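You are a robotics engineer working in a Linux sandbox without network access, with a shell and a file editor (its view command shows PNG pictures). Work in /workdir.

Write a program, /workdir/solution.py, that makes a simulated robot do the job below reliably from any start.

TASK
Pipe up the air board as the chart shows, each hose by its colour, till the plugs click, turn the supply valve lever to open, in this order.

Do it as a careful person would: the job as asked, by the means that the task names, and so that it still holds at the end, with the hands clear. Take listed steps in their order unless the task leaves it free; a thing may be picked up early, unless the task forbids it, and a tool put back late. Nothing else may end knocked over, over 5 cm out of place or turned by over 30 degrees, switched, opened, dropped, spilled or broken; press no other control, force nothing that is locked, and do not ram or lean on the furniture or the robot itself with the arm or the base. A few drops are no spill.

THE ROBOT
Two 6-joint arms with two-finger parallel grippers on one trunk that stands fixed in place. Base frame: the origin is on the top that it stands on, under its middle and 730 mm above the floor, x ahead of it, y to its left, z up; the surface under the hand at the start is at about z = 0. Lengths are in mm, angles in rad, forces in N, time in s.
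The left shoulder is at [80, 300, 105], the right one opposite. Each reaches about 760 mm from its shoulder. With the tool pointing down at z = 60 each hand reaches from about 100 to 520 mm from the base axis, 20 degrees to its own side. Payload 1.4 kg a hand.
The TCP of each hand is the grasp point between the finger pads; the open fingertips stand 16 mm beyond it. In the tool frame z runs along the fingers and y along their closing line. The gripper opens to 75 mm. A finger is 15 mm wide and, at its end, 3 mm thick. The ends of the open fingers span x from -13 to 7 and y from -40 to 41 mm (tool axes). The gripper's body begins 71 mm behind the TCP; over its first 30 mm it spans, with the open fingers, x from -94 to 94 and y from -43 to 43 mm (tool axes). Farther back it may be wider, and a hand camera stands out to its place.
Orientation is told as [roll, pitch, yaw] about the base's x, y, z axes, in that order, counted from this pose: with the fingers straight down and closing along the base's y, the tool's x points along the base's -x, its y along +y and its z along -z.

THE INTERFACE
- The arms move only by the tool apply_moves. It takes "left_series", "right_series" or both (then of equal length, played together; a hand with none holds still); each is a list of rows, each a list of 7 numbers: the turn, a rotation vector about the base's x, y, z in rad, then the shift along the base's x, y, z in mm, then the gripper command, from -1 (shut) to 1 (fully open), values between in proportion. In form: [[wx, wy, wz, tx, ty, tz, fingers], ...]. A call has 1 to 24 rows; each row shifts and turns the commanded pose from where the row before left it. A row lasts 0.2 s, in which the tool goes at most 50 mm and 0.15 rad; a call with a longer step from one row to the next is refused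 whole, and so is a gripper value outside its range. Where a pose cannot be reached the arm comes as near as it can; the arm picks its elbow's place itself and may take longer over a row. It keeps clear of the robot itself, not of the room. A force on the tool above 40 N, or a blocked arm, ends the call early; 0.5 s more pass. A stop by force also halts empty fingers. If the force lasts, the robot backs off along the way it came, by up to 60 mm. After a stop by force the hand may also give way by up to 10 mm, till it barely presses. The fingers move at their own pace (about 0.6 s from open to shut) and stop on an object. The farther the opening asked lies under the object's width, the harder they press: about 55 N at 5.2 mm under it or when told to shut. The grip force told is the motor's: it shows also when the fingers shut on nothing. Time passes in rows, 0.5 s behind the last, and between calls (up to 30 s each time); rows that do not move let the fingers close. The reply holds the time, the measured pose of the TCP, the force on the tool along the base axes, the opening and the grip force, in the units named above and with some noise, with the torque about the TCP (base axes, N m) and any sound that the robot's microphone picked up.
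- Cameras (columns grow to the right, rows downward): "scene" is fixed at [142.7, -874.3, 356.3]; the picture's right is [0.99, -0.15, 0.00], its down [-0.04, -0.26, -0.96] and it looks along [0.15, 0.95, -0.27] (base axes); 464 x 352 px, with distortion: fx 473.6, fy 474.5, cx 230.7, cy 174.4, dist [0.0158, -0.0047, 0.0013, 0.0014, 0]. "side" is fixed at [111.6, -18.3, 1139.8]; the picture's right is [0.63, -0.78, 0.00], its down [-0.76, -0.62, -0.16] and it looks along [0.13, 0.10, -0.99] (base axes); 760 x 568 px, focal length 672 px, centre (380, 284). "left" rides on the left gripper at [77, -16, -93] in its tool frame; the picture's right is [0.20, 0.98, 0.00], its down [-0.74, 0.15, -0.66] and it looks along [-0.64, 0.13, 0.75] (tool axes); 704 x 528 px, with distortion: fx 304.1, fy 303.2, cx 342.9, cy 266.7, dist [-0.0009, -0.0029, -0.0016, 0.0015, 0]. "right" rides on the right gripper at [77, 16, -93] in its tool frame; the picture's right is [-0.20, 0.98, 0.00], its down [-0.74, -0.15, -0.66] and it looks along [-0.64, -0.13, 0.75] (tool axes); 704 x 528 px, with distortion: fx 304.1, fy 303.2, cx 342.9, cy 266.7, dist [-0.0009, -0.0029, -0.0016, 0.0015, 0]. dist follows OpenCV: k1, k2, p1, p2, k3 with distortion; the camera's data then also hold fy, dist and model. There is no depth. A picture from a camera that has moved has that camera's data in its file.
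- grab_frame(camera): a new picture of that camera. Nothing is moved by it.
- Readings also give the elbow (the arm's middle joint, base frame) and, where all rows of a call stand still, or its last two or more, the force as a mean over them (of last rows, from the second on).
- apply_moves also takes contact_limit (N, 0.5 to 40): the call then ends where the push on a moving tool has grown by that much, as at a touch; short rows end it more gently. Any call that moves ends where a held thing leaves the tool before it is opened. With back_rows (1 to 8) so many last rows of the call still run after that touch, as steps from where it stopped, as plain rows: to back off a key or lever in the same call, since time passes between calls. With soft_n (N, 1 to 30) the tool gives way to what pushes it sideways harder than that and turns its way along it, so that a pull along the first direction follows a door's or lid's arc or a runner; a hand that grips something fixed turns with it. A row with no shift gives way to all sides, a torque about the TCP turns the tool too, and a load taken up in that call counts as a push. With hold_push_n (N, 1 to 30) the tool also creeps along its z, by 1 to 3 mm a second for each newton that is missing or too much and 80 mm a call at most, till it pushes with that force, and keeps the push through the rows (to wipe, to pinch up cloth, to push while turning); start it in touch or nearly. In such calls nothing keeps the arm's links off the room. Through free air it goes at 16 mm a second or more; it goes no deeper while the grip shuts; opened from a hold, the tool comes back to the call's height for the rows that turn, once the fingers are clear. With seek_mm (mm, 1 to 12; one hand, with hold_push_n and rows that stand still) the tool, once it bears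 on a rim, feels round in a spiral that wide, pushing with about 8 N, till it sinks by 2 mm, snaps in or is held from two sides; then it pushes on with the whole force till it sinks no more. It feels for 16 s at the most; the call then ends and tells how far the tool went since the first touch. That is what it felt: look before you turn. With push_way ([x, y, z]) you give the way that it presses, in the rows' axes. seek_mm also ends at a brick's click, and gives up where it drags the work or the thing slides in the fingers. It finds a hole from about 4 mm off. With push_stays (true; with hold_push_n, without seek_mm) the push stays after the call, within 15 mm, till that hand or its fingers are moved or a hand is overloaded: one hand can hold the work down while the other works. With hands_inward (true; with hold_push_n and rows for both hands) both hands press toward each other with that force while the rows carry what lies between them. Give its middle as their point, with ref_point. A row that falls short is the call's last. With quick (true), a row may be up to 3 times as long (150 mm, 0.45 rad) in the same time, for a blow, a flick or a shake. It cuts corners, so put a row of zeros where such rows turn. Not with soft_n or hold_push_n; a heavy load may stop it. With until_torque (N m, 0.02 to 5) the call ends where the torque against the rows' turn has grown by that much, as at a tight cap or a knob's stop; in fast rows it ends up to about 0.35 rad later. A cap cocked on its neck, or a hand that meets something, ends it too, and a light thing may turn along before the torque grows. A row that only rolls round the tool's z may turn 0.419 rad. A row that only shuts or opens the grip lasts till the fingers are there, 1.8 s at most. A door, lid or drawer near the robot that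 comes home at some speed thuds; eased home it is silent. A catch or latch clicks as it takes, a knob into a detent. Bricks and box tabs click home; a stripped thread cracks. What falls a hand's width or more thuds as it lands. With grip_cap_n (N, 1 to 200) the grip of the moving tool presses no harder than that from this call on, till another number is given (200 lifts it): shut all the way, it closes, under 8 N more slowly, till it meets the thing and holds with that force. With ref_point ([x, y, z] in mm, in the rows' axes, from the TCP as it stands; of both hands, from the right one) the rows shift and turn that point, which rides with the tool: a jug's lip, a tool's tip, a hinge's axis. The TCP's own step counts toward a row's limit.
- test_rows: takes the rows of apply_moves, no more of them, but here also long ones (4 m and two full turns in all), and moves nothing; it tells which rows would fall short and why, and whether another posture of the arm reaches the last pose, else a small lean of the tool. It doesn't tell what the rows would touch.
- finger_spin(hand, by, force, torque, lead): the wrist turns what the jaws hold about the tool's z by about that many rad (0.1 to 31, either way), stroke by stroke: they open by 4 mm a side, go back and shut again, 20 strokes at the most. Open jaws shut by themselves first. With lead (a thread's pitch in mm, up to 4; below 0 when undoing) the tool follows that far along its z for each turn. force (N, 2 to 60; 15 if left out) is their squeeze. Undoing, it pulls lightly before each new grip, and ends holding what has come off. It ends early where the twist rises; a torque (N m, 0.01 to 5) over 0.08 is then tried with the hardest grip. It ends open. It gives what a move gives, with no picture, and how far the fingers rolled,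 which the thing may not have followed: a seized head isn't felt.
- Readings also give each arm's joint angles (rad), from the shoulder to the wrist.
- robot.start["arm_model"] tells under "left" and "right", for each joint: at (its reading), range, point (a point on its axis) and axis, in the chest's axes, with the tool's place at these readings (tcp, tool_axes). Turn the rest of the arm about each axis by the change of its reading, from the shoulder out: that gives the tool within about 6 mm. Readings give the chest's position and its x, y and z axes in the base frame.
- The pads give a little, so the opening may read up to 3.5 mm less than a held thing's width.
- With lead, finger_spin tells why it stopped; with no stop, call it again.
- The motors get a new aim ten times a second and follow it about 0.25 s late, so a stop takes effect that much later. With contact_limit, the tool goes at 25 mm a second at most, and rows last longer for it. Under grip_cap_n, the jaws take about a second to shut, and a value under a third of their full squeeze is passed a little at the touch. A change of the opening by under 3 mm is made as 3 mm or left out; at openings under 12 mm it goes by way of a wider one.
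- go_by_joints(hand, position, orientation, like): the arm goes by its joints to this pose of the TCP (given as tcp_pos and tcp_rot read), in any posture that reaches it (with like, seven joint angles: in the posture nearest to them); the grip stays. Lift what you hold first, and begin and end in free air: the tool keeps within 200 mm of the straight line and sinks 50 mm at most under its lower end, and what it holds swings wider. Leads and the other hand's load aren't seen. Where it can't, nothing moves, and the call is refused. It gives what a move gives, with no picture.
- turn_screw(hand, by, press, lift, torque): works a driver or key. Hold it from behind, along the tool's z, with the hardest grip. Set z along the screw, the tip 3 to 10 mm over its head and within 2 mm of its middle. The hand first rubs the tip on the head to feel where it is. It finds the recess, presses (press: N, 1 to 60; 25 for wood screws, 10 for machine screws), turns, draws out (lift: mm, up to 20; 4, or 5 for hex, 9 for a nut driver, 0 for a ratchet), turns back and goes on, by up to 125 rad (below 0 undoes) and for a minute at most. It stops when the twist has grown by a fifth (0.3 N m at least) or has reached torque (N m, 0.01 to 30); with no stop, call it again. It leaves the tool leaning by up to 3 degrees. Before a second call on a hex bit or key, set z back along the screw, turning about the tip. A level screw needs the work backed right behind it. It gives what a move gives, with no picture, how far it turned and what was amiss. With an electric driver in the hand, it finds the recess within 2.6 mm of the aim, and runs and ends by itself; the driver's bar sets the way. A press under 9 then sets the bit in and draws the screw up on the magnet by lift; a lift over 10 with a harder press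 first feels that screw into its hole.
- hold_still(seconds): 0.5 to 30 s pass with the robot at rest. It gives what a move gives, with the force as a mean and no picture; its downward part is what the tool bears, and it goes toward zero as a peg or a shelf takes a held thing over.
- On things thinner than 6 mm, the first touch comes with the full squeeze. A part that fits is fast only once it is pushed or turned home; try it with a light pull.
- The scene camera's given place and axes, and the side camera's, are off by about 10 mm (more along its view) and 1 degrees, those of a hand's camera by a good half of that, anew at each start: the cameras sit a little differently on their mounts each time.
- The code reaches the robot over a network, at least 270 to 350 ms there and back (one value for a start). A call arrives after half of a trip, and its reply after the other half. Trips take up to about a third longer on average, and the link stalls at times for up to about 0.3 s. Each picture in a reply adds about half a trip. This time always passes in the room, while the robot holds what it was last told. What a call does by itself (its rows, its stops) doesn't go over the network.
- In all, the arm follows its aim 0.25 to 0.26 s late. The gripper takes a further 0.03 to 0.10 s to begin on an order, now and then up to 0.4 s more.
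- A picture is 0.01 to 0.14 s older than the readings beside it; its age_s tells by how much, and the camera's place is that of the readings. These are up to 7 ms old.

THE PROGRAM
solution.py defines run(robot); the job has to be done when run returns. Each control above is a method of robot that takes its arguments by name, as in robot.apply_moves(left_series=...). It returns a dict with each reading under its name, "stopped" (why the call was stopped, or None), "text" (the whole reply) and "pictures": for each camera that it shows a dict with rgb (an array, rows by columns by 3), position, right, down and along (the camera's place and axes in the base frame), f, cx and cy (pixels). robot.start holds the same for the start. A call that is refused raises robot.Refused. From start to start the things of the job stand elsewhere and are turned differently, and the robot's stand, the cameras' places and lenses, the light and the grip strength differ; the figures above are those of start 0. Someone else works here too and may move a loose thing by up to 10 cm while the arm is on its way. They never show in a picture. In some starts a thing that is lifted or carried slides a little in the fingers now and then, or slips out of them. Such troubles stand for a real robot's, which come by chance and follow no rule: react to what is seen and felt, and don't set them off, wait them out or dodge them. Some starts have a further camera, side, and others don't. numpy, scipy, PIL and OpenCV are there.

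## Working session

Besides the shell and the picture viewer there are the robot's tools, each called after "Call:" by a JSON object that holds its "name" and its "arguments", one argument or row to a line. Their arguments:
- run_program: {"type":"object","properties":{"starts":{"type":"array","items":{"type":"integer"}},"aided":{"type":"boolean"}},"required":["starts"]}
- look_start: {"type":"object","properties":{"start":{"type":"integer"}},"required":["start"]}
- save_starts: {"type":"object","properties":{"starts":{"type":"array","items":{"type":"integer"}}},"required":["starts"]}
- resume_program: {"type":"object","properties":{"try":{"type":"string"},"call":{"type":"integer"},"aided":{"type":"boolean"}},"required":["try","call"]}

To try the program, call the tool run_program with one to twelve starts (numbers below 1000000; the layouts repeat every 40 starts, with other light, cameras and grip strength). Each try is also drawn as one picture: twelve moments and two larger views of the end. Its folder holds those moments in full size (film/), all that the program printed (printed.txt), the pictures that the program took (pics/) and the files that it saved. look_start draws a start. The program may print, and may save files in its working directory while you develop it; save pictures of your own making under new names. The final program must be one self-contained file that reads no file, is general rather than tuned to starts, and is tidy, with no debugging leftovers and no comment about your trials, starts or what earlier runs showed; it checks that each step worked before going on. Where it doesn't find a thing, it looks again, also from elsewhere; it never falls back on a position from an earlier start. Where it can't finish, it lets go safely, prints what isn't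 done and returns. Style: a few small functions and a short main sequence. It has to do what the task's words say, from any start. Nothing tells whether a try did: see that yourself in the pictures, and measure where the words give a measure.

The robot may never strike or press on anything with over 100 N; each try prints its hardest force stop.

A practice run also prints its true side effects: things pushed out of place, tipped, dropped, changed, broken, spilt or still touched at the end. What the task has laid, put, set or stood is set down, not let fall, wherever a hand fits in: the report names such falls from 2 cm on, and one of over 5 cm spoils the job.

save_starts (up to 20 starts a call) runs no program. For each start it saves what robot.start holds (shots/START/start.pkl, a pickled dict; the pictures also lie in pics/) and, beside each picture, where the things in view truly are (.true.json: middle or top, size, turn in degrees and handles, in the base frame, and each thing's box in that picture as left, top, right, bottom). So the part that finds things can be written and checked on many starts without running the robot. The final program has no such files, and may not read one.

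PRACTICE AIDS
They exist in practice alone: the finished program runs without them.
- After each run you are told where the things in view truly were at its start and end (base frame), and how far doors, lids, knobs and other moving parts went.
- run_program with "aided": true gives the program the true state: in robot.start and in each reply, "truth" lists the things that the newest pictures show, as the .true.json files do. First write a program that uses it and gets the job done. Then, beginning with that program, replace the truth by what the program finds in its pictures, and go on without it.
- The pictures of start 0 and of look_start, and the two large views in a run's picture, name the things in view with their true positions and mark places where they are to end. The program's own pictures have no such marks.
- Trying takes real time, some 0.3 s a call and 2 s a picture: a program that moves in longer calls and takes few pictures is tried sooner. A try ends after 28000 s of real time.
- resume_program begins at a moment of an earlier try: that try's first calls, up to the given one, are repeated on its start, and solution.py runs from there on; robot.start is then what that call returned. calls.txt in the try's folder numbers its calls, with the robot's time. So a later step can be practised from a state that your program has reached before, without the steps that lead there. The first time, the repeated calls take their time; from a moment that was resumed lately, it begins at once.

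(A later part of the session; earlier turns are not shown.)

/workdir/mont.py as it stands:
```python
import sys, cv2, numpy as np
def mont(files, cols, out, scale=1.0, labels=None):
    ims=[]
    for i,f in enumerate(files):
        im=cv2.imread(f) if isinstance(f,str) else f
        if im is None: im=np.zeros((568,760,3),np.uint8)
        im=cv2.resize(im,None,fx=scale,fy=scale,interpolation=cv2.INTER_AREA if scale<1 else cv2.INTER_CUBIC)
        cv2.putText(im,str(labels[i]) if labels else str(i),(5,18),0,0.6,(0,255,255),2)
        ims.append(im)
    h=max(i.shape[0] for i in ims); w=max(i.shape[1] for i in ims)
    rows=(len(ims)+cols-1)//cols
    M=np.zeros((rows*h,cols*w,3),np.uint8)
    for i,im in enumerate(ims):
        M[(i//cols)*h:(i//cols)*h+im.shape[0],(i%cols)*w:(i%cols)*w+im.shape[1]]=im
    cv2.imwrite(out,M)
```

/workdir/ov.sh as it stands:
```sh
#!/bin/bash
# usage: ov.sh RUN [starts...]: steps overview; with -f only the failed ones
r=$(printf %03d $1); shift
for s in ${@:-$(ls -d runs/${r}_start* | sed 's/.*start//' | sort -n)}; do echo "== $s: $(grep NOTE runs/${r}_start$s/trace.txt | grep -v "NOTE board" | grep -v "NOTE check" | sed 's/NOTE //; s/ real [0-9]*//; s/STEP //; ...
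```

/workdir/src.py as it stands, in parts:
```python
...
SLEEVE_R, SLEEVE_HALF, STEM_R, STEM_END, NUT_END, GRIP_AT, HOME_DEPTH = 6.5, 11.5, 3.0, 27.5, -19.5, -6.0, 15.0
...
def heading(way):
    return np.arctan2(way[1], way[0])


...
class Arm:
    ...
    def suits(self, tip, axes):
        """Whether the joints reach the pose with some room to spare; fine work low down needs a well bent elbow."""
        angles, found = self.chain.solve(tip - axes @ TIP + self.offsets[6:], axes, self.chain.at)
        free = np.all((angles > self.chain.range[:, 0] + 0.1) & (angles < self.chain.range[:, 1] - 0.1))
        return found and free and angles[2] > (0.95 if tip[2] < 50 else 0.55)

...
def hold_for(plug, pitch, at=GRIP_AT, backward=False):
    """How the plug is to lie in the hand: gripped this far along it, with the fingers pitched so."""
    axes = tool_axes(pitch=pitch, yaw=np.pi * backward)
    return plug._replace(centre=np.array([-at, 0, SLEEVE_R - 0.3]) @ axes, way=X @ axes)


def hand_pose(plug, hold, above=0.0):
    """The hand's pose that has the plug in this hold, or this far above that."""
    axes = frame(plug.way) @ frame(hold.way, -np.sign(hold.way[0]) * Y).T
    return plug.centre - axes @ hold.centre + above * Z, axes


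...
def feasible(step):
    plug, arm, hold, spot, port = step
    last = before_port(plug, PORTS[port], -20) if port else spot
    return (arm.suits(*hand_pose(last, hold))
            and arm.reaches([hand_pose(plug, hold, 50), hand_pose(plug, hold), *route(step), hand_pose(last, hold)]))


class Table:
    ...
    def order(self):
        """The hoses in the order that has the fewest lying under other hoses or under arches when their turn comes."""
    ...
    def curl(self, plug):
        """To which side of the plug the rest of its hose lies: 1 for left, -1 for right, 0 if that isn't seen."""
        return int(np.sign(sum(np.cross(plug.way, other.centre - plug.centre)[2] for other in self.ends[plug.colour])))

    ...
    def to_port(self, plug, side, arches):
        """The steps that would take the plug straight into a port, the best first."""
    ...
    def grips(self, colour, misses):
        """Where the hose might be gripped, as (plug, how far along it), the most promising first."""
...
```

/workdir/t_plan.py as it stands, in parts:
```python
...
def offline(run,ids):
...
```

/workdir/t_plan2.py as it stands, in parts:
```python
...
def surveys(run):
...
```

Call:
{"name": "run_program", "arguments": {
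  "starts": [0,8,3,4,5,9,10,11,12,13,14,15],
  "aided": true
}}

```text
start 0: the program ran to its end; ended at 995 s after 606 calls; force stops 0; side effects: none; picture: runs/024_start0/film.png
truly, at the start (base frame, mm): yellow air hose middle [176.0, 254.0, 5.0]; yellow hose plug middle [288.0, 287.0, 7.0], turned -98.0 degrees; yellow hose plug middle [263.0, 182.0, 7.0], turned -103.0 degrees; white air hose middle [279.0, 204.0, 4.0]; white hose plug middle [374.0, 265.0, 7.0], turned -84.0 degrees; white hose plug middle [385.0, 166.0, 7.0], turned -83.0 degrees; green air hose middle [267.0, 16.0, 4.0]; green hose plug middle [361.0, 76.0, 7.0], turned -85.0 degrees; green hose plug middle [373.0, -24.0, 7.0], turned -84.0 degrees; blue air hose middle [186.0, 4.0, 8.0]; blue hose plug middle [294.0, -2.0, 7.0], turned -120.0 degrees; blue hose plug middle [258.0, -82.0, 7.0], turned -115.0 degrees; red air hose middle [244.0, -99.0, 4.0]; red hose plug middle [356.0, -116.0, 7.0], turned -125.0 degrees; red hose plug middle [299.0, -198.0, 7.0], turned -125.0 degrees; supply valve lever middle [516.0, 83.0, 81.0], turned to 0.0 degrees (shut 0.0, open 90.0)
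truly, at the end (base frame, mm): yellow air hose middle [322.0, 178.0, 35.0]; yellow hose plug middle [419.0, 250.0, 45.0], turned -90.0 degrees; yellow hose plug middle [419.0, 105.0, 45.0], turned -90.0 degrees; white air hose middle [319.0, 340.0, 34.0]; white hose plug middle [419.0, 380.0, 45.0], turned -90.0 degrees; white hose plug middle [419.0, 300.0, 45.0], turned -90.0 degrees; green air hose middle [329.0, -192.0, 37.0]; green hose plug middle [419.0, -90.0, 45.0], turned -89.0 degrees; green hose plug middle [419.0, -295.0, 45.0], turned -90.0 degrees; blue air hose middle [322.0, 82.0, 33.0]; blue hose plug middle [419.0, 155.0, 45.0], turned -90.0 degrees; blue hose plug middle [419.0, 10.0, 45.0], turned -91.0 degrees; red air hose middle [321.0, -108.0, 32.0]; red hose plug middle [419.0, -40.0, 45.0], turned -90.0 degrees; red hose plug middle [419.0, -175.0, 45.0], turned -90.0 degrees; supply valve lever middle [469.0, 130.0, 81.0], turned to 90.0 degrees (shut 0.0, open 90.0)
truly, parts that move: supply valve lever turns from 0 (shut) to 90 (open) degrees: 0 at the start, 0 to 90 on the way, 90 at the end
All hoses are plugged in and the supply valve is open.

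start 8: the program ran to its end; ended at 1086 s after 715 calls; force stops 0; side effects: none; picture: runs/024_start8/film.png
truly, at the start (base frame, mm): yellow air hose middle [218.0, 329.0, 4.0]; yellow hose plug middle [330.0, 319.0, 7.0], turned -121.0 degrees; yellow hose plug middle [279.0, 233.0, 7.0], turned -121.0 degrees; white air hose middle [173.0, 53.0, 6.0]; white hose plug middle [282.0, 77.0, 7.0], turned -103.0 degrees; white hose plug middle [259.0, -17.0, 7.0], turned -103.0 degrees; green air hose middle [264.0, 61.0, 4.0]; green hose plug middle [371.0, 95.0, 7.0], turned -99.0 degrees; green hose plug middle [355.0, -4.0, 7.0], turned -99.0 degrees; blue air hose middle [229.0, -92.0, 4.0]; blue hose plug middle [334.0, -52.0, 7.0], turned -96.0 degrees; blue hose plug middle [324.0, -152.0, 7.0], turned -96.0 degrees; red air hose middle [275.0, -264.0, 4.0]; red hose plug middle [388.0, -263.0, 7.0], turned -116.0 degrees; red hose plug middle [344.0, -353.0, 7.0], turned -116.0 degrees; supply valve lever middle [516.0, -17.0, 81.0], turned to 0.0 degrees (shut 0.0, open 90.0)
truly, at the end (base frame, mm): yellow air hose middle [321.0, 77.0, 37.0]; yellow hose plug middle [419.0, 150.0, 45.0], turned -89.0 degrees; yellow hose plug middle [419.0, 5.0, 45.0], turned -90.0 degrees; white air hose middle [319.0, 240.0, 35.0]; white hose plug middle [419.0, 280.0, 45.0], turned -90.0 degrees; white hose plug middle [419.0, 200.0, 45.0], turned -90.0 degrees; green air hose middle [329.0, -293.0, 37.0]; green hose plug middle [419.0, -190.0, 45.0], turned -89.0 degrees; green hose plug middle [419.0, -395.0, 45.0], turned -91.0 degrees; blue air hose middle [322.0, -17.0, 33.0]; blue hose plug middle [419.0, 55.0, 45.0],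 turned -89.0 degrees; blue hose plug middle [419.0, -90.0, 45.0], turned -90.0 degrees; red air hose middle [321.0, -208.0, 32.0]; red hose plug middle [419.0, -140.0, 45.0], turned -89.0 degrees; red hose plug middle [419.0, -275.0, 45.0], turned -90.0 degrees; supply valve lever middle [469.0, 30.0, 81.0], turned to 90.0 degrees (shut 0.0, open 90.0)
truly, parts that move: supply valve lever turns from 0 (shut) to 90 (open) degrees: 0 at the start, 0 to 90 on the way, 90 at the end
All hoses are plugged in and the supply valve is open.

start 3: the program ran to its end; ended at 1541 s after 953 calls; force stops 0; side effects: none; picture: runs/024_start3/film.png
truly, at the start (base frame, mm): yellow air hose middle [202.0, 339.0, 4.0]; yellow hose plug middle [277.0, 423.0, 7.0], turned -68.0 degrees; yellow hose plug middle [314.0, 330.0, 7.0], turned -68.0 degrees; white air hose middle [240.0, 163.0, 6.0]; white hose plug middle [317.0, 247.0, 7.0], turned -67.0 degrees; white hose plug middle [347.0, 162.0, 7.0], turned -63.0 degrees; green air hose middle [256.0, 65.0, 6.0]; green hose plug middle [353.0, 50.0, 7.0], turned -126.0 degrees; green hose plug middle [341.0, 0.0, 7.0], turned -103.0 degrees; blue air hose middle [244.0, -51.0, 4.0]; blue hose plug middle [357.0, -51.0, 7.0], turned -117.0 degrees; blue hose plug middle [312.0, -141.0, 7.0], turned -117.0 degrees; red air hose middle [241.0, -197.0, 4.0]; red hose plug middle [354.0, -195.0, 7.0], turned -116.0 degrees; red hose plug middle [310.0, -286.0, 7.0], turned -116.0 degrees; supply valve lever middle [516.0, 83.0, 81.0], turned to 0.0 degrees (shut 0.0, open 90.0)
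truly, at the end (base frame, mm): yellow air hose middle [321.0, 178.0, 34.0]; yellow hose plug middle [419.0, 250.0, 45.0], turned -90.0 degrees; yellow hose plug middle [419.0, 105.0, 45.0], turned -90.0 degrees; white air hose middle [319.0, 340.0, 35.0]; white hose plug middle [419.0, 380.0, 45.0], turned -90.0 degrees; white hose plug middle [419.0, 300.0, 45.0], turned -90.0 degrees; green air hose middle [329.0, -192.0, 40.0]; green hose plug middle [419.0, -90.0, 45.0], turned -89.0 degrees; green hose plug middle [419.0, -295.0, 45.0], turned -91.0 degrees; blue air hose middle [322.0, 82.0, 32.0]; blue hose plug middle [419.0, 155.0, 45.0], turned -90.0 degrees; blue hose plug middle [419.0, 10.0, 45.0], turned -91.0 degrees; red air hose middle [342.0, -139.0, 41.0]; red hose plug middle [419.0, -40.0, 45.0], turned -89.0 degrees; red hose plug middle [419.0, -175.0, 45.0], turned 85.0 degrees; supply valve lever middle [469.0, 130.0, 81.0], turned to 90.0 degrees (shut 0.0, open 90.0)
truly, parts that move: supply valve lever turns from 0 (shut) to 90 (open) degrees: 0 at the start, 0 to 90 on the way, 90 at the end
All hoses are plugged in and the supply valve is open.

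start 4: the program ran to its end; ended at 1096 s after 671 calls; force stops 0; side effects: none; picture: runs/024_start4/film.png
truly, at the start (base frame, mm): yellow air hose middle [284.0, 280.0, 6.0]; yellow hose plug middle [389.0, 297.0, 7.0], turned -101.0 degrees; yellow hose plug middle [370.0, 199.0, 7.0], turned -101.0 degrees; white air hose middle [183.0, 222.0, 4.0]; white hose plug middle [295.0, 220.0, 7.0], turned -117.0 degrees; white hose plug middle [249.0, 131.0, 7.0], turned -117.0 degrees; green air hose middle [255.0, 33.0, 4.0]; green hose plug middle [356.0, 82.0, 7.0], turned -91.0 degrees; green hose plug middle [355.0, -18.0, 7.0], turned -90.0 degrees; blue air hose middle [219.0, -137.0, 4.0]; blue hose plug middle [316.0, -80.0, 7.0], turned -86.0 degrees; blue hose plug middle [323.0, -180.0, 7.0], turned -86.0 degrees; red air hose middle [247.0, -322.0, 4.0]; red hose plug middle [320.0, -236.0, 7.0], turned -67.0 degrees; red hose plug middle [359.0, -328.0, 7.0], turned -67.0 degrees; supply valve lever middle [516.0, 83.0, 81.0], turned to 0.0 degrees (shut 0.0, open 90.0)
truly, at the end (base frame, mm): yellow air hose middle [322.0, 187.0, 42.0]; yellow hose plug middle [419.0, 250.0, 45.0], turned -91.0 degrees; yellow hose plug middle [419.0, 105.0, 45.0], turned -90.0 degrees; white air hose middle [319.0, 340.0, 35.0]; white hose plug middle [419.0, 380.0, 45.0], turned -90.0 degrees; white hose plug middle [419.0, 300.0, 45.0], turned -90.0 degrees; green air hose middle [329.0, -193.0, 34.0]; green hose plug middle [419.0, -90.0, 45.0], turned -89.0 degrees; green hose plug middle [419.0, -295.0, 45.0], turned -91.0 degrees; blue air hose middle [322.0, 88.0, 42.0]; blue hose plug middle [419.0, 155.0, 45.0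], turned -89.0 degrees; blue hose plug middle [419.0, 10.0, 45.0], turned -91.0 degrees; red air hose middle [321.0, -108.0, 36.0]; red hose plug middle [419.0, -40.0, 45.0], turned -89.0 degrees; red hose plug middle [419.0, -175.0, 45.0], turned -90.0 degrees; supply valve lever middle [469.0, 130.0, 81.0], turned to 90.0 degrees (shut 0.0, open 90.0)
truly, parts that move: supply valve lever turns from 0 (shut) to 90 (open) degrees: 0 at the start, 0 to 90 on the way, 90 at the end
All hoses are plugged in and the supply valve is open.

start 5: the program ran to its end; ended at 1328 s after 798 calls; force stops 0; side effects: none; picture: runs/024_start5/film.png
truly, at the start (base frame, mm): yellow air hose middle [174.0, 227.0, 5.0]; yellow hose plug middle [253.0, 308.0, 7.0], turned -71.0 degrees; yellow hose plug middle [286.0, 216.0, 7.0], turned -69.0 degrees; white air hose middle [289.0, 209.0, 4.0]; white hose plug middle [384.0, 271.0, 7.0], turned -83.0 degrees; white hose plug middle [396.0, 172.0, 7.0], turned -83.0 degrees; green air hose middle [255.0, 170.0, 10.0]; green hose plug middle [366.0, 208.0, 7.0], turned -102.0 degrees; green hose plug middle [344.0, 110.0, 7.0], turned -102.0 degrees; blue air hose middle [253.0, -21.0, 4.0]; blue hose plug middle [366.0, -12.0, 7.0], turned -112.0 degrees; blue hose plug middle [329.0, -105.0, 7.0], turned -112.0 degrees; red air hose middle [275.0, -250.0, 4.0]; red hose plug middle [381.0, -212.0, 7.0], turned -97.0 degrees; red hose plug middle [370.0, -312.0, 7.0], turned -97.0 degrees; supply valve lever middle [516.0, 83.0, 81.0], turned to 0.0 degrees (shut 0.0, open 90.0)
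truly, at the end (base frame, mm): yellow air hose middle [321.0, 177.0, 35.0]; yellow hose plug middle [419.0, 250.0, 45.0], turned -90.0 degrees; yellow hose plug middle [419.0, 105.0, 45.0], turned -90.0 degrees; white air hose middle [319.0, 340.0, 35.0]; white hose plug middle [419.0, 380.0, 45.0], turned -90.0 degrees; white hose plug middle [419.0, 300.0, 45.0], turned -90.0 degrees; green air hose middle [329.0, -198.0, 42.0]; green hose plug middle [419.0, -90.0, 45.0], turned -89.0 degrees; green hose plug middle [419.0, -295.0, 45.0], turned -91.0 degrees; blue air hose middle [322.0, 83.0, 32.0]; blue hose plug middle [419.0, 155.0, 45.0], turned -89.0 degrees; blue hose plug middle [419.0, 10.0, 45.0], turned -90.0 degrees; red air hose middle [321.0, -108.0, 33.0]; red hose plug middle [419.0, -40.0, 45.0], turned -90.0 degrees; red hose plug middle [419.0, -175.0, 45.0], turned -90.0 degrees; supply valve lever middle [469.0, 130.0, 81.0], turned to 89.9 degrees (shut 0.0, open 90.0)
truly, parts that move: supply valve lever turns from 0 (shut) to 90 (open) degrees: 0 at the start, 0 to 90 on the way, 89.9 at the end
All hoses are plugged in and the supply valve is open.

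start 9: the program ran to its end; ended at 886 s after 527 calls; force stops 0; side effects: none; picture: runs/024_start9/film.png
truly, at the start (base frame, mm): yellow air hose middle [246.0, 309.0, 4.0]; yellow hose plug middle [363.0, 306.0, 7.0], turned -120.0 degrees; yellow hose plug middle [291.0, 196.0, 7.0], turned -133.0 degrees; white air hose middle [249.0, 206.0, 6.0]; white hose plug middle [344.0, 282.0, 7.0], turned -76.0 degrees; white hose plug middle [353.0, 150.0, 7.0], turned -90.0 degrees; green air hose middle [270.0, -77.0, 4.0]; green hose plug middle [374.0, -32.0, 7.0], turned -93.0 degrees; green hose plug middle [368.0, -132.0, 7.0], turned -93.0 degrees; blue air hose middle [190.0, -32.0, 6.0]; blue hose plug middle [287.0, 16.0, 7.0], turned -90.0 degrees; blue hose plug middle [295.0, -66.0, 7.0], turned -82.0 degrees; red air hose middle [229.0, -322.0, 4.0]; red hose plug middle [320.0, -256.0, 7.0], turned -80.0 degrees; red hose plug middle [337.0, -354.0, 7.0], turned -80.0 degrees; supply valve lever middle [516.0, 83.0, 81.0], turned to 0.0 degrees (shut 0.0, open 90.0)
truly, at the end (base frame, mm): yellow air hose middle [321.0, 178.0, 36.0]; yellow hose plug middle [419.0, 250.0, 45.0], turned -90.0 degrees; yellow hose plug middle [418.0, 105.0, 45.0], turned -91.0 degrees; white air hose middle [319.0, 341.0, 34.0]; white hose plug middle [419.0, 380.0, 45.0], turned -90.0 degrees; white hose plug middle [419.0, 300.0, 45.0], turned -90.0 degrees; green air hose middle [329.0, -193.0, 34.0]; green hose plug middle [419.0, -90.0, 45.0], turned -89.0 degrees; green hose plug middle [419.0, -295.0, 45.0], turned -91.0 degrees; blue air hose middle [322.0, 83.0, 33.0]; blue hose plug middle [419.0, 155.0, 45.0],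 turned -90.0 degrees; blue hose plug middle [419.0, 10.0, 45.0], turned -91.0 degrees; red air hose middle [321.0, -108.0, 35.0]; red hose plug middle [419.0, -40.0, 45.0], turned -90.0 degrees; red hose plug middle [419.0, -175.0, 45.0], turned -90.0 degrees; supply valve lever middle [469.0, 130.0, 81.0], turned to 90.0 degrees (shut 0.0, open 90.0)
truly, parts that move: supply valve lever turns from 0 (shut) to 90 (open) degrees: 0 at the start, 0 to 90 on the way, 90 at the end
All hoses are plugged in and the supply valve is open.

start 10: the program ran to its end; ended at 1172 s after 748 calls; force stops 0; side effects: none; picture: runs/024_start10/film.png
truly, at the start (base frame, mm): yellow air hose middle [278.0, 357.0, 4.0]; yellow hose plug middle [389.0, 374.0, 7.0], turned -107.0 degrees; yellow hose plug middle [360.0, 279.0, 7.0], turned -107.0 degrees; white air hose middle [175.0, 30.0, 5.0]; white hose plug middle [254.0, 110.0, 7.0], turned -71.0 degrees; white hose plug middle [288.0, 15.0, 7.0], turned -72.0 degrees; green air hose middle [267.0, 91.0, 4.0]; green hose plug middle [376.0, 119.0, 7.0], turned -102.0 degrees; green hose plug middle [356.0, 21.0, 7.0], turned -102.0 degrees; blue air hose middle [248.0, -196.0, 4.0]; blue hose plug middle [319.0, -108.0, 7.0], turned -65.0 degrees; blue hose plug middle [361.0, -199.0, 7.0], turned -65.0 degrees; red air hose middle [182.0, -257.0, 6.0]; red hose plug middle [256.0, -172.0, 7.0], turned -68.0 degrees; red hose plug middle [297.0, -271.0, 7.0], turned -72.0 degrees; supply valve lever middle [516.0, 33.0, 81.0], turned to 0.0 degrees (shut 0.0, open 90.0)
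truly, at the end (base frame, mm): yellow air hose middle [322.0, 127.0, 34.0]; yellow hose plug middle [419.0, 200.0, 45.0], turned -90.0 degrees; yellow hose plug middle [419.0, 55.0, 45.0], turned -91.0 degrees; white air hose middle [319.0, 290.0, 34.0]; white hose plug middle [419.0, 330.0, 45.0], turned -90.0 degrees; white hose plug middle [419.0, 250.0, 45.0], turned -90.0 degrees; green air hose middle [329.0, -242.0, 37.0]; green hose plug middle [419.0, -140.0, 45.0], turned -89.0 degrees; green hose plug middle [419.0, -345.0, 45.0], turned -90.0 degrees; blue air hose middle [322.0, 32.0, 34.0]; blue hose plug middle [419.0, 105.0, 45.0], turned -90.0 degrees; blue hose plug middle [419.0, -40.0, 45.0], turned -90.0 degrees; red air hose middle [321.0, -158.0, 31.0]; red hose plug middle [419.0, -90.0, 45.0], turned -90.0 degrees; red hose plug middle [419.0, -225.0, 45.0], turned -91.0 degrees; supply valve lever middle [469.0, 80.0, 81.0], turned to 90.0 degrees (shut 0.0, open 90.0)
truly, parts that move: supply valve lever turns from 0 (shut) to 90 (open) degrees: 0 at the start, 0 to 90 on the way, 90 at the end
All hoses are plugged in and the supply valve is open.

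start 11: the program ran to its end; ended at 2374 s after 1541 calls; force stops 0; side effects: none; picture: runs/024_start11/film.png
truly, at the start (base frame, mm): yellow air hose middle [220.0, 418.0, 4.0]; yellow hose plug middle [331.0, 433.0, 7.0], turned -109.0 degrees; yellow hose plug middle [299.0, 338.0, 7.0], turned -109.0 degrees; white air hose middle [172.0, 196.0, 5.0]; white hose plug middle [282.0, 227.0, 7.0], turned -100.0 degrees; white hose plug middle [261.0, 131.0, 7.0], turned -99.0 degrees; green air hose middle [268.0, 111.0, 4.0]; green hose plug middle [381.0, 121.0, 7.0], turned -111.0 degrees; green hose plug middle [345.0, 28.0, 7.0], turned -111.0 degrees; blue air hose middle [258.0, -90.0, 4.0]; blue hose plug middle [361.0, -44.0, 7.0], turned -92.0 degrees; blue hose plug middle [357.0, -144.0, 7.0], turned -92.0 degrees; red air hose middle [292.0, -334.0, 4.0]; red hose plug middle [395.0, -287.0, 7.0], turned -92.0 degrees; red hose plug middle [392.0, -387.0, 7.0], turned -92.0 degrees; supply valve lever middle [516.0, 83.0, 81.0], turned to 0.0 degrees (shut 0.0, open 90.0)
truly, at the end (base frame, mm): yellow air hose middle [180.0, 112.0, 5.0]; yellow hose plug middle [267.0, 166.0, 7.0], turned -87.0 degrees; yellow hose plug middle [290.0, 97.0, 12.0], turned -74.0 degrees; white air hose middle [319.0, 341.0, 34.0]; white hose plug middle [419.0, 380.0, 45.0], turned -91.0 degrees; white hose plug middle [419.0, 300.0, 45.0], turned -91.0 degrees; green air hose middle [329.0, -192.0, 34.0]; green hose plug middle [419.0, -90.0, 45.0], turned -89.0 degrees; green hose plug middle [419.0, -295.0, 45.0], turned -91.0 degrees; blue air hose middle [324.0, 83.0, 24.0]; blue hose plug middle [419.0, 155.0, 45.0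], turned -89.0 degrees; blue hose plug middle [419.0, 10.0, 45.0], turned -91.0 degrees; red air hose middle [321.0, -108.0, 35.0]; red hose plug middle [419.0, -40.0, 45.0], turned -90.0 degrees; red hose plug middle [419.0, -175.0, 45.0], turned -90.0 degrees; supply valve lever middle [516.0, 83.0, 81.0], turned to 0.0 degrees (shut 0.0, open 90.0)
truly, parts that move: supply valve lever turns from 0 (shut) to 90 (open) degrees: 0 at the start, 0 to 0 on the way, 0 at the end
Not done: not all hoses could be plugged in. Ports left open: ['IN', 'T']; the supply valve isn't open.

start 12: the program ran to its end; ended at 1191 s after 820 calls; force stops 0; side effects: none; picture: runs/024_start12/film.png
truly, at the start (base frame, mm): yellow air hose middle [221.0, 256.0, 4.0]; yellow hose plug middle [277.0, 356.0, 7.0], turned -55.0 degrees; yellow hose plug middle [330.0, 271.0, 7.0], turned -55.0 degrees; white air hose middle [260.0, 273.0, 9.0]; white hose plug middle [372.0, 308.0, 7.0], turned -99.0 degrees; white hose plug middle [343.0, 190.0, 7.0], turned -110.0 degrees; green air hose middle [263.0, -25.0, 12.0]; green hose plug middle [354.0, 36.0, 7.0], turned -80.0 degrees; green hose plug middle [371.0, -62.0, 7.0], turned -80.0 degrees; blue air hose middle [221.0, 101.0, 4.0]; blue hose plug middle [334.0, 99.0, 7.0], turned -118.0 degrees; blue hose plug middle [288.0, 10.0, 7.0], turned -117.0 degrees; red air hose middle [171.0, -146.0, 4.0]; red hose plug middle [253.0, -68.0, 7.0], turned -73.0 degrees; red hose plug middle [282.0, -164.0, 7.0], turned -73.0 degrees; supply valve lever middle [516.0, 133.0, 81.0], turned to 0.0 degrees (shut 0.0, open 90.0)
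truly, at the end (base frame, mm): yellow air hose middle [322.0, 227.0, 34.0]; yellow hose plug middle [419.0, 300.0, 45.0], turned -91.0 degrees; yellow hose plug middle [419.0, 155.0, 45.0], turned -90.0 degrees; white air hose middle [319.0, 390.0, 34.0]; white hose plug middle [419.0, 430.0, 45.0], turned -90.0 degrees; white hose plug middle [419.0, 350.0, 45.0], turned -90.0 degrees; green air hose middle [329.0, -140.0, 37.0]; green hose plug middle [419.0, -40.0, 45.0], turned -89.0 degrees; green hose plug middle [419.0, -245.0, 45.0], turned -91.0 degrees; blue air hose middle [322.0, 133.0, 32.0]; blue hose plug middle [419.0, 205.0, 45.0], turned -90.0 degrees; blue hose plug middle [419.0, 60.0, 45.0], turned -91.0 degrees; red air hose middle [321.0, -58.0, 37.0]; red hose plug middle [419.0, 10.0, 45.0], turned -90.0 degrees; red hose plug middle [419.0, -125.0, 45.0], turned -90.0 degrees; supply valve lever middle [469.0, 180.0, 81.0], turned to 90.0 degrees (shut 0.0, open 90.0)
truly, parts that move: supply valve lever turns from 0 (shut) to 90 (open) degrees: 0 at the start, 0 to 90 on the way, 90 at the end
All hoses are plugged in and the supply valve is open.

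start 13: the program ran to its end; ended at 3082 s after 3523 calls; force stops 0; side effects: none; picture: runs/024_start13/film.png
truly, at the start (base frame, mm): yellow air hose middle [229.0, 301.0, 5.0]; yellow hose plug middle [350.0, 303.0, 7.0], turned -114.0 degrees; yellow hose plug middle [275.0, 192.0, 7.0], turned -130.0 degrees; white air hose middle [285.0, 200.0, 4.0]; white hose plug middle [389.0, 245.0, 7.0], turned -93.0 degrees; white hose plug middle [382.0, 144.0, 7.0], turned -92.0 degrees; green air hose middle [286.0, -13.0, 8.0]; green hose plug middle [328.0, 92.0, 7.0], turned -47.0 degrees; green hose plug middle [387.0, 24.0, 6.0], turned -44.0 degrees; blue air hose middle [252.0, -111.0, 5.0]; blue hose plug middle [355.0, -98.0, 7.0], turned -112.0 degrees; blue hose plug middle [344.0, -170.0, 7.0], turned -96.0 degrees; red air hose middle [273.0, -305.0, 4.0]; red hose plug middle [369.0, -246.0, 7.0], turned -85.0 degrees; red hose plug middle [378.0, -346.0, 7.0], turned -85.0 degrees; supply valve lever middle [516.0, 83.0, 81.0], turned to 0.0 degrees (shut 0.0, open 90.0)
truly, at the end (base frame, mm): yellow air hose middle [322.0, 178.0, 35.0]; yellow hose plug middle [419.0, 250.0, 45.0], turned -90.0 degrees; yellow hose plug middle [419.0, 105.0, 45.0], turned -91.0 degrees; white air hose middle [319.0, 339.0, 35.0]; white hose plug middle [419.0, 380.0, 45.0], turned -90.0 degrees; white hose plug middle [419.0, 300.0, 45.0], turned -90.0 degrees; green air hose middle [329.0, -193.0, 35.0]; green hose plug middle [419.0, -90.0, 45.0], turned -90.0 degrees; green hose plug middle [419.0, -295.0, 45.0], turned -91.0 degrees; blue air hose middle [320.0, -2.0, 5.0]; blue hose plug middle [239.0, -71.0, 7.0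], turned -21.0 degrees; blue hose plug middle [312.0, -113.0, 7.0], turned -30.0 degrees; red air hose middle [321.0, -108.0, 35.0]; red hose plug middle [419.0, -40.0, 45.0], turned -90.0 degrees; red hose plug middle [419.0, -175.0, 45.0], turned -90.0 degrees; supply valve lever middle [516.0, 83.0, 81.0], turned to 0.0 degrees (shut 0.0, open 90.0)
truly, parts that move: supply valve lever turns from 0 (shut) to 90 (open) degrees: 0 at the start, 0 to 0 on the way, 0 at the end
Not done: not all hoses could be plugged in. Ports left open: ['S', 'P']; the supply valve isn't open.

start 14: the program ran to its end; ended at 1106 s after 646 calls; force stops 0; side effects: none; picture: runs/024_start14/film.png
truly, at the start (base frame, mm): yellow air hose middle [173.0, 259.0, 4.0]; yellow hose plug middle [285.0, 272.0, 7.0], turned -110.0 degrees; yellow hose plug middle [251.0, 178.0, 7.0], turned -110.0 degrees; white air hose middle [273.0, 135.0, 8.0]; white hose plug middle [371.0, 187.0, 7.0], turned -88.0 degrees; white hose plug middle [374.0, 87.0, 7.0], turned -88.0 degrees; green air hose middle [253.0, 1.0, 4.0]; green hose plug middle [349.0, 67.0, 7.0], turned -82.0 degrees; green hose plug middle [357.0, -57.0, 7.0], turned -94.0 degrees; blue air hose middle [247.0, -4.0, 8.0]; blue hose plug middle [355.0, -38.0, 7.0], turned -131.0 degrees; blue hose plug middle [301.0, -88.0, 7.0], turned -115.0 degrees; red air hose middle [191.0, -249.0, 4.0]; red hose plug middle [303.0, -249.0, 7.0], turned -116.0 degrees; red hose plug middle [259.0, -338.0, 7.0], turned -116.0 degrees; supply valve lever middle [516.0, 33.0, 81.0], turned to 0.0 degrees (shut 0.0, open 90.0)
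truly, at the end (base frame, mm): yellow air hose middle [321.0, 128.0, 35.0]; yellow hose plug middle [419.0, 200.0, 45.0], turned -90.0 degrees; yellow hose plug middle [419.0, 55.0, 45.0], turned -91.0 degrees; white air hose middle [319.0, 291.0, 41.0]; white hose plug middle [419.0, 330.0, 45.0], turned -90.0 degrees; white hose plug middle [419.0, 250.0, 45.0], turned -90.0 degrees; green air hose middle [329.0, -242.0, 33.0]; green hose plug middle [419.0, -140.0, 45.0], turned -89.0 degrees; green hose plug middle [419.0, -345.0, 45.0], turned -91.0 degrees; blue air hose middle [322.0, 33.0, 32.0]; blue hose plug middle [419.0, 105.0, 45.0], turned -89.0 degrees; blue hose plug middle [419.0, -40.0, 45.0], turned -90.0 degrees; red air hose middle [321.0, -158.0, 35.0]; red hose plug middle [419.0, -90.0, 45.0], turned -90.0 degrees; red hose plug middle [419.0, -225.0, 45.0], turned -90.0 degrees; supply valve lever middle [469.0, 80.0, 81.0], turned to 90.0 degrees (shut 0.0, open 90.0)
truly, parts that move: supply valve lever turns from 0 (shut) to 90 (open) degrees: 0 at the start, 0 to 90 on the way, 90 at the end
All hoses are plugged in and the supply valve is open.

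start 15: the program ran to its end; ended at 2372 s after 1590 calls; force stops 0; side effects: none; picture: runs/024_start15/film.png
truly, at the start (base frame, mm): yellow air hose middle [186.0, 349.0, 4.0]; yellow hose plug middle [284.0, 406.0, 7.0], turned -86.0 degrees; yellow hose plug middle [290.0, 306.0, 7.0], turned -86.0 degrees; white air hose middle [179.0, 95.0, 4.0]; white hose plug middle [259.0, 174.0, 7.0], turned -71.0 degrees; white hose plug middle [291.0, 80.0, 7.0], turned -71.0 degrees; green air hose middle [278.0, -22.0, 4.0]; green hose plug middle [384.0, 1.0, 7.0], turned -106.0 degrees; green hose plug middle [368.0, -92.0, 7.0], turned -102.0 degrees; blue air hose middle [246.0, -95.0, 6.0]; blue hose plug middle [326.0, -20.0, 7.0], turned -74.0 degrees; blue hose plug middle [359.0, -109.0, 7.0], turned -73.0 degrees; red air hose middle [284.0, -243.0, 4.0]; red hose plug middle [390.0, -203.0, 7.0], turned -96.0 degrees; red hose plug middle [380.0, -302.0, 7.0], turned -95.0 degrees; supply valve lever middle [516.0, 83.0, 81.0], turned to 0.0 degrees (shut 0.0, open 90.0)
truly, at the end (base frame, mm): yellow air hose middle [160.0, 192.0, 4.0]; yellow hose plug middle [263.0, 238.0, 7.0], turned -91.0 degrees; yellow hose plug middle [258.0, 139.0, 7.0], turned -93.0 degrees; white air hose middle [319.0, 339.0, 34.0]; white hose plug middle [419.0, 380.0, 45.0], turned -90.0 degrees; white hose plug middle [419.0, 300.0, 45.0], turned -89.0 degrees; green air hose middle [329.0, -192.0, 35.0]; green hose plug middle [419.0, -90.0, 45.0], turned -89.0 degrees; green hose plug middle [419.0, -295.0, 45.0], turned -91.0 degrees; blue air hose middle [322.0, 83.0, 33.0]; blue hose plug middle [419.0, 155.0, 45.0], turned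 -89.0 degrees; blue hose plug middle [419.0, 10.0, 45.0], turned -90.0 degrees; red air hose middle [321.0, -107.0, 31.0]; red hose plug middle [419.0, -40.0, 45.0], turned -89.0 degrees; red hose plug middle [419.0, -175.0, 45.0], turned -90.0 degrees; supply valve lever middle [516.0, 83.0, 81.0], turned to 0.0 degrees (shut 0.0, open 90.0)
truly, parts that move: supply valve lever turns from 0 (shut) to 90 (open) degrees: 0 at the start, 0 to 0 on the way, 0 at the end
Not done: not all hoses could be plugged in. Ports left open: ['IN', 'T']; the supply valve isn't open.
```

```bash
cd /workdir && ./ov.sh 24 | cut -c1-1500
```

```text
== 0: b P;b S;g rest [-57 -155 6] 6 r -> [-86 -470] ok v49;r UP;r A;g B;g DOWN;w rest [-57 135 6] 6 l -> [-60 310] ok v115;y T;y IN;w OUT;w N;LEVER left 0.0;LEVER left 90.0
== 3: b rest [-74 -180 6] -30 r -> [-60 -370] ok v14;r rest [-77 -323 6] -27 r -> [-164 -210] FAIL v22;r rest [-119 -413 6] -25 r -> [-112 -190] ok v30;r A;r UP;g rest [-76 -78 6] -35 l -> [-164 -150] ok v64;w N;w OUT;b P;b S;g B;g DOWN [-50 -301 6] -20 r -> [-62 -425] FAIL v154;g DOWN [-44 -349 10] -23 r -> [-62 -425] FAIL v180;g DOWN;y rest [-153 293 6] 21 l -> [-164 110] ok v210;y rest [-166 112 6] -3 l -> [-164 70] ok v218;y rest [-162 70 6] -4 l -> [-164 30] ok v226;y rest [-164 31 6] 0 l -> [-164 110] ok v236;y T;y IN;LEVER left 0.0;LEVER left 90.0
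== 4: b P;b S [-88 -35 6] 10 l -> [-62 25] FAIL v37;b S;g DOWN;g B;r UP;r A;w N [-135 92 7] -30 l -> [-80 270] FAIL v118;w N [-135 92 7] -30 l -> [-80 270] FAIL v125;w OUT;w N [-72 309 6] 31 l -> [-62 250] FAIL v145;w N;y T;y IN;LEVER left 0.0;LEVER left 6.0;LEVER left 90.0
== 5: r UP;r A;g rest [-87 -19 6] -12 l -> [-138 -150] ok v50;g rest [-139 -142 6] 6 r -> [-86 -450] ok v60;g B;g DOWN;b S;b P;w rest [-47 141 6] 6 l -> [-60 330] ok v125;y T;y IN;w OUT;w N;LEVER left 1.0;LEVER left 10.0;LEVER left 11.0;LEVER left 90.0
== 8: r A;r UP;w OUT;w N;g rest [-75 -33 6] -8 r -> [-60 -470] ok v79;g B;g DOWN;b S;b P;y rest [-94 300 6] -26 l -> [-164 150] ok v191;y T;y IN;LEVER right -1.0;LEVER right 90.0
== 9: regrip N [9.5 250.0 45.0];w N;w OUT;b S;b P;g DOWN;g B;r UP;r A;y T;y IN;LEVER left 0.0;LEVER left 90.0
== 10: b rest [-112 -190 6] 26 r -> [-60 -410] ok v14;r UP;r A;w N [-176 30 7] 20 l -> [-80 250] FAIL v64;g rest [-55 40 6] -12 l -> [-86 10] ok v72;g rest [-122 -107 6] -19 r -> [-86 -450] ok v80;g B;g DOWN;b P;b S;w OUT;regrip N [12.8 250.2 45.2];w N;y rest [-38 306 6] -13 l -> [-164 150] ok v181;y T;y IN;LEVER left -1.0;LEVER left 90.0
== 11: w N;w OUT;g DOWN;g B;b S;b P;r UP;r A;y rest [-99 304 6] -19 l -> [-164 110] ok v139;y rest [-166 112 7] -1 l -> [-164 70] ok v147;y rest [-166 69 7] -3 l -> [-164 30] ok v155;y rest [-162 32 7] 4 l -> [-164 110] ok v163;y rest [-164 109 7] -3 l -> [-164 70] ok v171;y rest [-166 69 7] -1 l -> [-164 30] ok v179;y rest [-162 32 7] 2 l -> [-164 110] ok v189;y rest [-164 108 7] -1 l -> [-164 70] ok v197;y rest [-166 71 6] -3 l -> [-164 30] ok v205;y rest [-162 34 7] 0 l -> [-164 110] ok v215;y rest [-164 111 6] -5 l -> [-164 70] ok v224;y rest [-167 72 7] -3 l -> [-164 30] ok v232;y rest [-165 30 6] -5 l -> [-164 90] ok v240;y rest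 [-161 88 6] -5 l -> [-164 50] ok v248;y rest [-165 48 7] -1 l -> [-164 110] ok v258;y rest [-165 109 7] -3 l -> [-164 70] ok v266;y rest [-165 71 6] -3 l -> [-164 30] ok v274;y rest [-163 34 7] 1 l -> [-164 110] ok v284;y rest [-165 109 7] -2 l -> [-164 70] ok v292;y rest [-163 69 7] -3 l -> [-164 30] ok v300;y rest [-163 33 7] 5 l -> [-164 110] ok v308;y rest [-164 109 7] -1 l -> [-164 70] ok v316;y rest [-164 70 6] -3 l -> [-164 30] ok v325;y rest [-163 32 7] 1 l -> [-164 110] ok v335;y rest [-163 107 7] -2 l -> [-164 70] ok v343;y rest [-164 70 7] -2 l -> [-164 30] ok v351;y rest [-163 33 7] 1 l -> [-164 110] ok v359;y rest [-164 110 7] -1 l -> [-164 70] ok v367;y rest [-165 69 7] -2 l -> [-164 30] ok v375
== 12: g DOWN;g B;w N;w OUT;b S;b P;r rest [-177 -249 6] 17 r -> [-164 -210] ok v91;r rest [-164 -215 6] -4 r -> [-164 -250] ok v100;r rest [-157 -243 6] 22 r -> [-164 -190] ok v109;r rest [-164 -194 6] -6 r -> [-164 -250] ok v117;r rest [-157 -245 6] 25 r -> [-164 -190] ok v126;r rest [-163 -190 6] -4 l -> [-164 -230] ok v134;r rest [-156 -220 6] 22 l -> [-164 -170] ok v142;r UP;r A;y T;y IN;LEVER left 0.0;LEVER left 90.0
== 13: g rest [-43 -109 6] 45 r -> [-86 -530] ok v14;g DOWN;g B;r UP [-53 -476 6] 7 r -> [-80 -265] FAIL v46;r UP;r A;w rest [-47 18 6] -5 l -> [-60 210] ok v82;y IN;y T;w OUT;w N;no plan;no plan;no plan;no plan;no plan;no plan;no plan;no plan;no plan;no plan;no plan;no plan;no plan;no plan;no plan;no plan;no plan;no plan;no plan;no plan;no plan;no plan;no plan;no plan;no plan;no plan
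== 14: g B;g DOWN;w OUT;w N;b S;b P;r rest [-171 -417 6] -25 r -> [-60 -170] ok v145;r UP;r A;y T;y IN;LEVER left 0.0;LEVER left 90.0
== 15: regrip OUT [12.6 170.2 45.0];w OUT;w N;b S;b P;g rest [-63 -221 7] -12 r -> [-86 -490] ok v79;r A;r UP;g B;g DOWN [-95 -370 7] -43 r -> [-62 -425] FAIL v134;g DOWN;y rest [-145 277 7] 4 l -> [-164 110] ok v160;y rest [-163 111 7] 1 l -> [-164 -150] ok v168;y rest [-164 -150 7] 2 l -> [-164 110] ok v176;y rest [-164 112 6] -1 l -> [-164 -150] ok v184;y rest [-162 -150 7] 3 l -> [-164 110] ok v193;y rest [-164 110 7] 0 l -> [-164 -150] ok v201;y rest [-163 -148 7] 3 l -> [-164 110] ok v211;y rest [-166 111 6] -0 l -> [-164 -150] ok v219;y rest [-161 -147 7] 3 l -> [-164 110] ok v228;y rest [-162 109 7] 0 l -> [-164 50] ok v236;y rest [-162 55 6] 5 l -> [-164 110] ok v244;y rest [-165 110 7] -0 l -> [-164 -150] ok v252;y rest [-162 -147 7] 3 l -> [-164 110] ok v262;y rest [-164 109 6] -1 l -> [-164 -150] ok v270;y rest [-162 -146 6] 2 l -> [-164 110] ok v279;y rest [-166 110 6] -0 l -> [-164 -150] ok v287;y rest [-162 -147 7] 5 l -> [-164 110] ok v297;y rest [-162 109 7] 1 l -> [-164 50] ok v305;y rest [-162 56 6] 5 l -> [-164 110] ok v313;y rest [-165 111 7] -0 l -> [-164 -150] ok v322;y rest [-162 -149 7] 2 l -> [-164 110] ok v332;y rest [-165 109 7] -0 l -> [-164 -150] ok v340;y rest [-162 -144 7] 4 l -> [-164 110] ok v348;y rest [-163 110 7] 1 l -> [-164 -150] ok v356;y rest [-160 -148 6] 2 l -> [-164 110] ok v365;y rest [-164 110 6] -1 l -> [-164 -150] ok v373;y rest [-163 -149 6] 3 l -> [-164 110] ok v383
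```

```bash
cd /workdir && cat > t_why.py <<'E'
import sys,numpy as np,dev,src
from src import *
from t_plan import offline
from t_plan2 import surveys
for a in sys.argv[1:]:
    r,s,k=a.split('_'); run='runs/%s_start%s'%(r.zfill(3),s); ids,txt=surveys(run)[int(k)]
    T=offline(run,ids); print(a,txt,T.order())
    c=T.order()[0] if T.order() else None
    for cost,plug,at in (T.grips(c,[]) if c else []):
        if at==GRIP_AT:
            st=T.to_port(plug,T.curl(plug),T.closed)
            print('   %.1f'%cost,plug.centre.round(),'%.0f q%.1f'%(np.degrees(heading(plug.way)),plug.score),'side',T.curl(plug),'port steps',len(st),'feasible',sum(feasible(x) for x in st),'arms',[a.name for a in T.arms if a.suits(*hand_pose(plug,hold_for(plug,-0.3)))])
E
python t_why.py 24_11_9 24_11_10 24_11_11 24_15_13 24_15_14 24_12_7 24_12_8 24_13_14; grep jobs runs/024_start13/trace.txt | tail -3; python top.py 24_11 3 0.6 9 11; cp v/a.png v/b1.png; python top.py 24_13 3 0.6 0 14; cp v/a.png v/b2.png
```

```text
24_11_9 y rest [-166 112 7] -1 l p-0.30 at-6 -> [-164 70] ok ('yellow',)
   0.0 [-166.0  112.0    7.0] -1 q1.5 side -1 port steps 0 feasible 0 arms ['left']
   3.0 [-173.0   11.0    7.0] -6 q1.5 side 1 port steps 12 feasible 12 arms ['left', 'right']
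24_11_10 y rest [-166 69 7] -3 l p-0.30 at-6 -> [-164 30] ok ('yellow',)
   0.0 [-166.0   69.0    7.0] -3 q1.5 side -1 port steps 0 feasible 0 arms ['left']
   3.0 [-175.0  -28.0    7.0] -5 q1.5 side 1 port steps 12 feasible 12 arms ['left', 'right']
24_11_11 y rest [-162 32 7] 4 l p-0.30 at-6 -> [-164 110] ok ('yellow',)
   0.0 [-162.0   32.0    7.0] 4 q1.5 side -1 port steps 0 feasible 0 arms ['left']
   8.6 [-135.0  -32.0    7.0] 19 q1.6 side 1 port steps 12 feasible 12 arms ['left', 'right']
24_15_13 y rest [-164 112 6] -1 l p-0.30 at-6 -> [-164 -150] ok ('yellow',)
   0.0 [-164.0  112.0    6.0] -1 q1.5 side -1 port steps 0 feasible 0 arms ['left']
   3.0 [-170.0    8.0    6.0] -4 q1.5 side 1 port steps 12 feasible 12 arms ['left', 'right']
24_15_14 y rest [-162 -150 7] 3 l p-0.30 at-6 -> [-164 110] ok ('yellow',)
   0.0 [-162.0 -150.0    7.0] 3 q1.5 side -1 port steps 0 feasible 0 arms ['left', 'right']
   9.2 [-137.0 -227.0    7.0] 17 q1.4 side 1 port steps 12 feasible 0 arms ['left', 'right']
24_12_7 r rest [-164 -215 6] -4 r p-0.30 at-6 -> [-164 -250] ok ('red', 'yellow')
   0.0 [-164.0 -215.0    6.0] -4 q1.5 side -1 port steps 0 feasible 0 arms ['left', 'right']
   3.0 [-171.0 -311.0    6.0] -3 q1.5 side 1 port steps 12 feasible 12 arms ['left', 'right']
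24_12_8 r rest [-157 -243 6] 22 r p-0.30 at-6 -> [-164 -190] ok ('red', 'yellow')
   0.0 [-157.0 -243.0    6.0] 22 q1.5 side -1 port steps 0 feasible 0 arms ['left', 'right']
   8.2 [-108.0 -298.0    6.0] 36 q1.6 side 1 port steps 12 feasible 12 arms ['right']
24_13_14 no plan real 2699  ('blue',)
   0.0 [-187.0 -199.0    7.0] -113 q1.5 side 1 port steps 0 feasible 0 arms ['left']
   8.0 [-117.0 -237.0   13.0] -123 q1.5 side -1 port steps 12 feasible 0 arms ['left']
  jobs b[-117 -237   13]-125/1.5 b[-188 -198    7]-112/1.4
  jobs b[-118 -237   14]-124/1.5 b[-186 -199    6]-110/1.5
  jobs b[-116 -238   11]-123/1.5 b[-186 -199    6]-110/1.5
```

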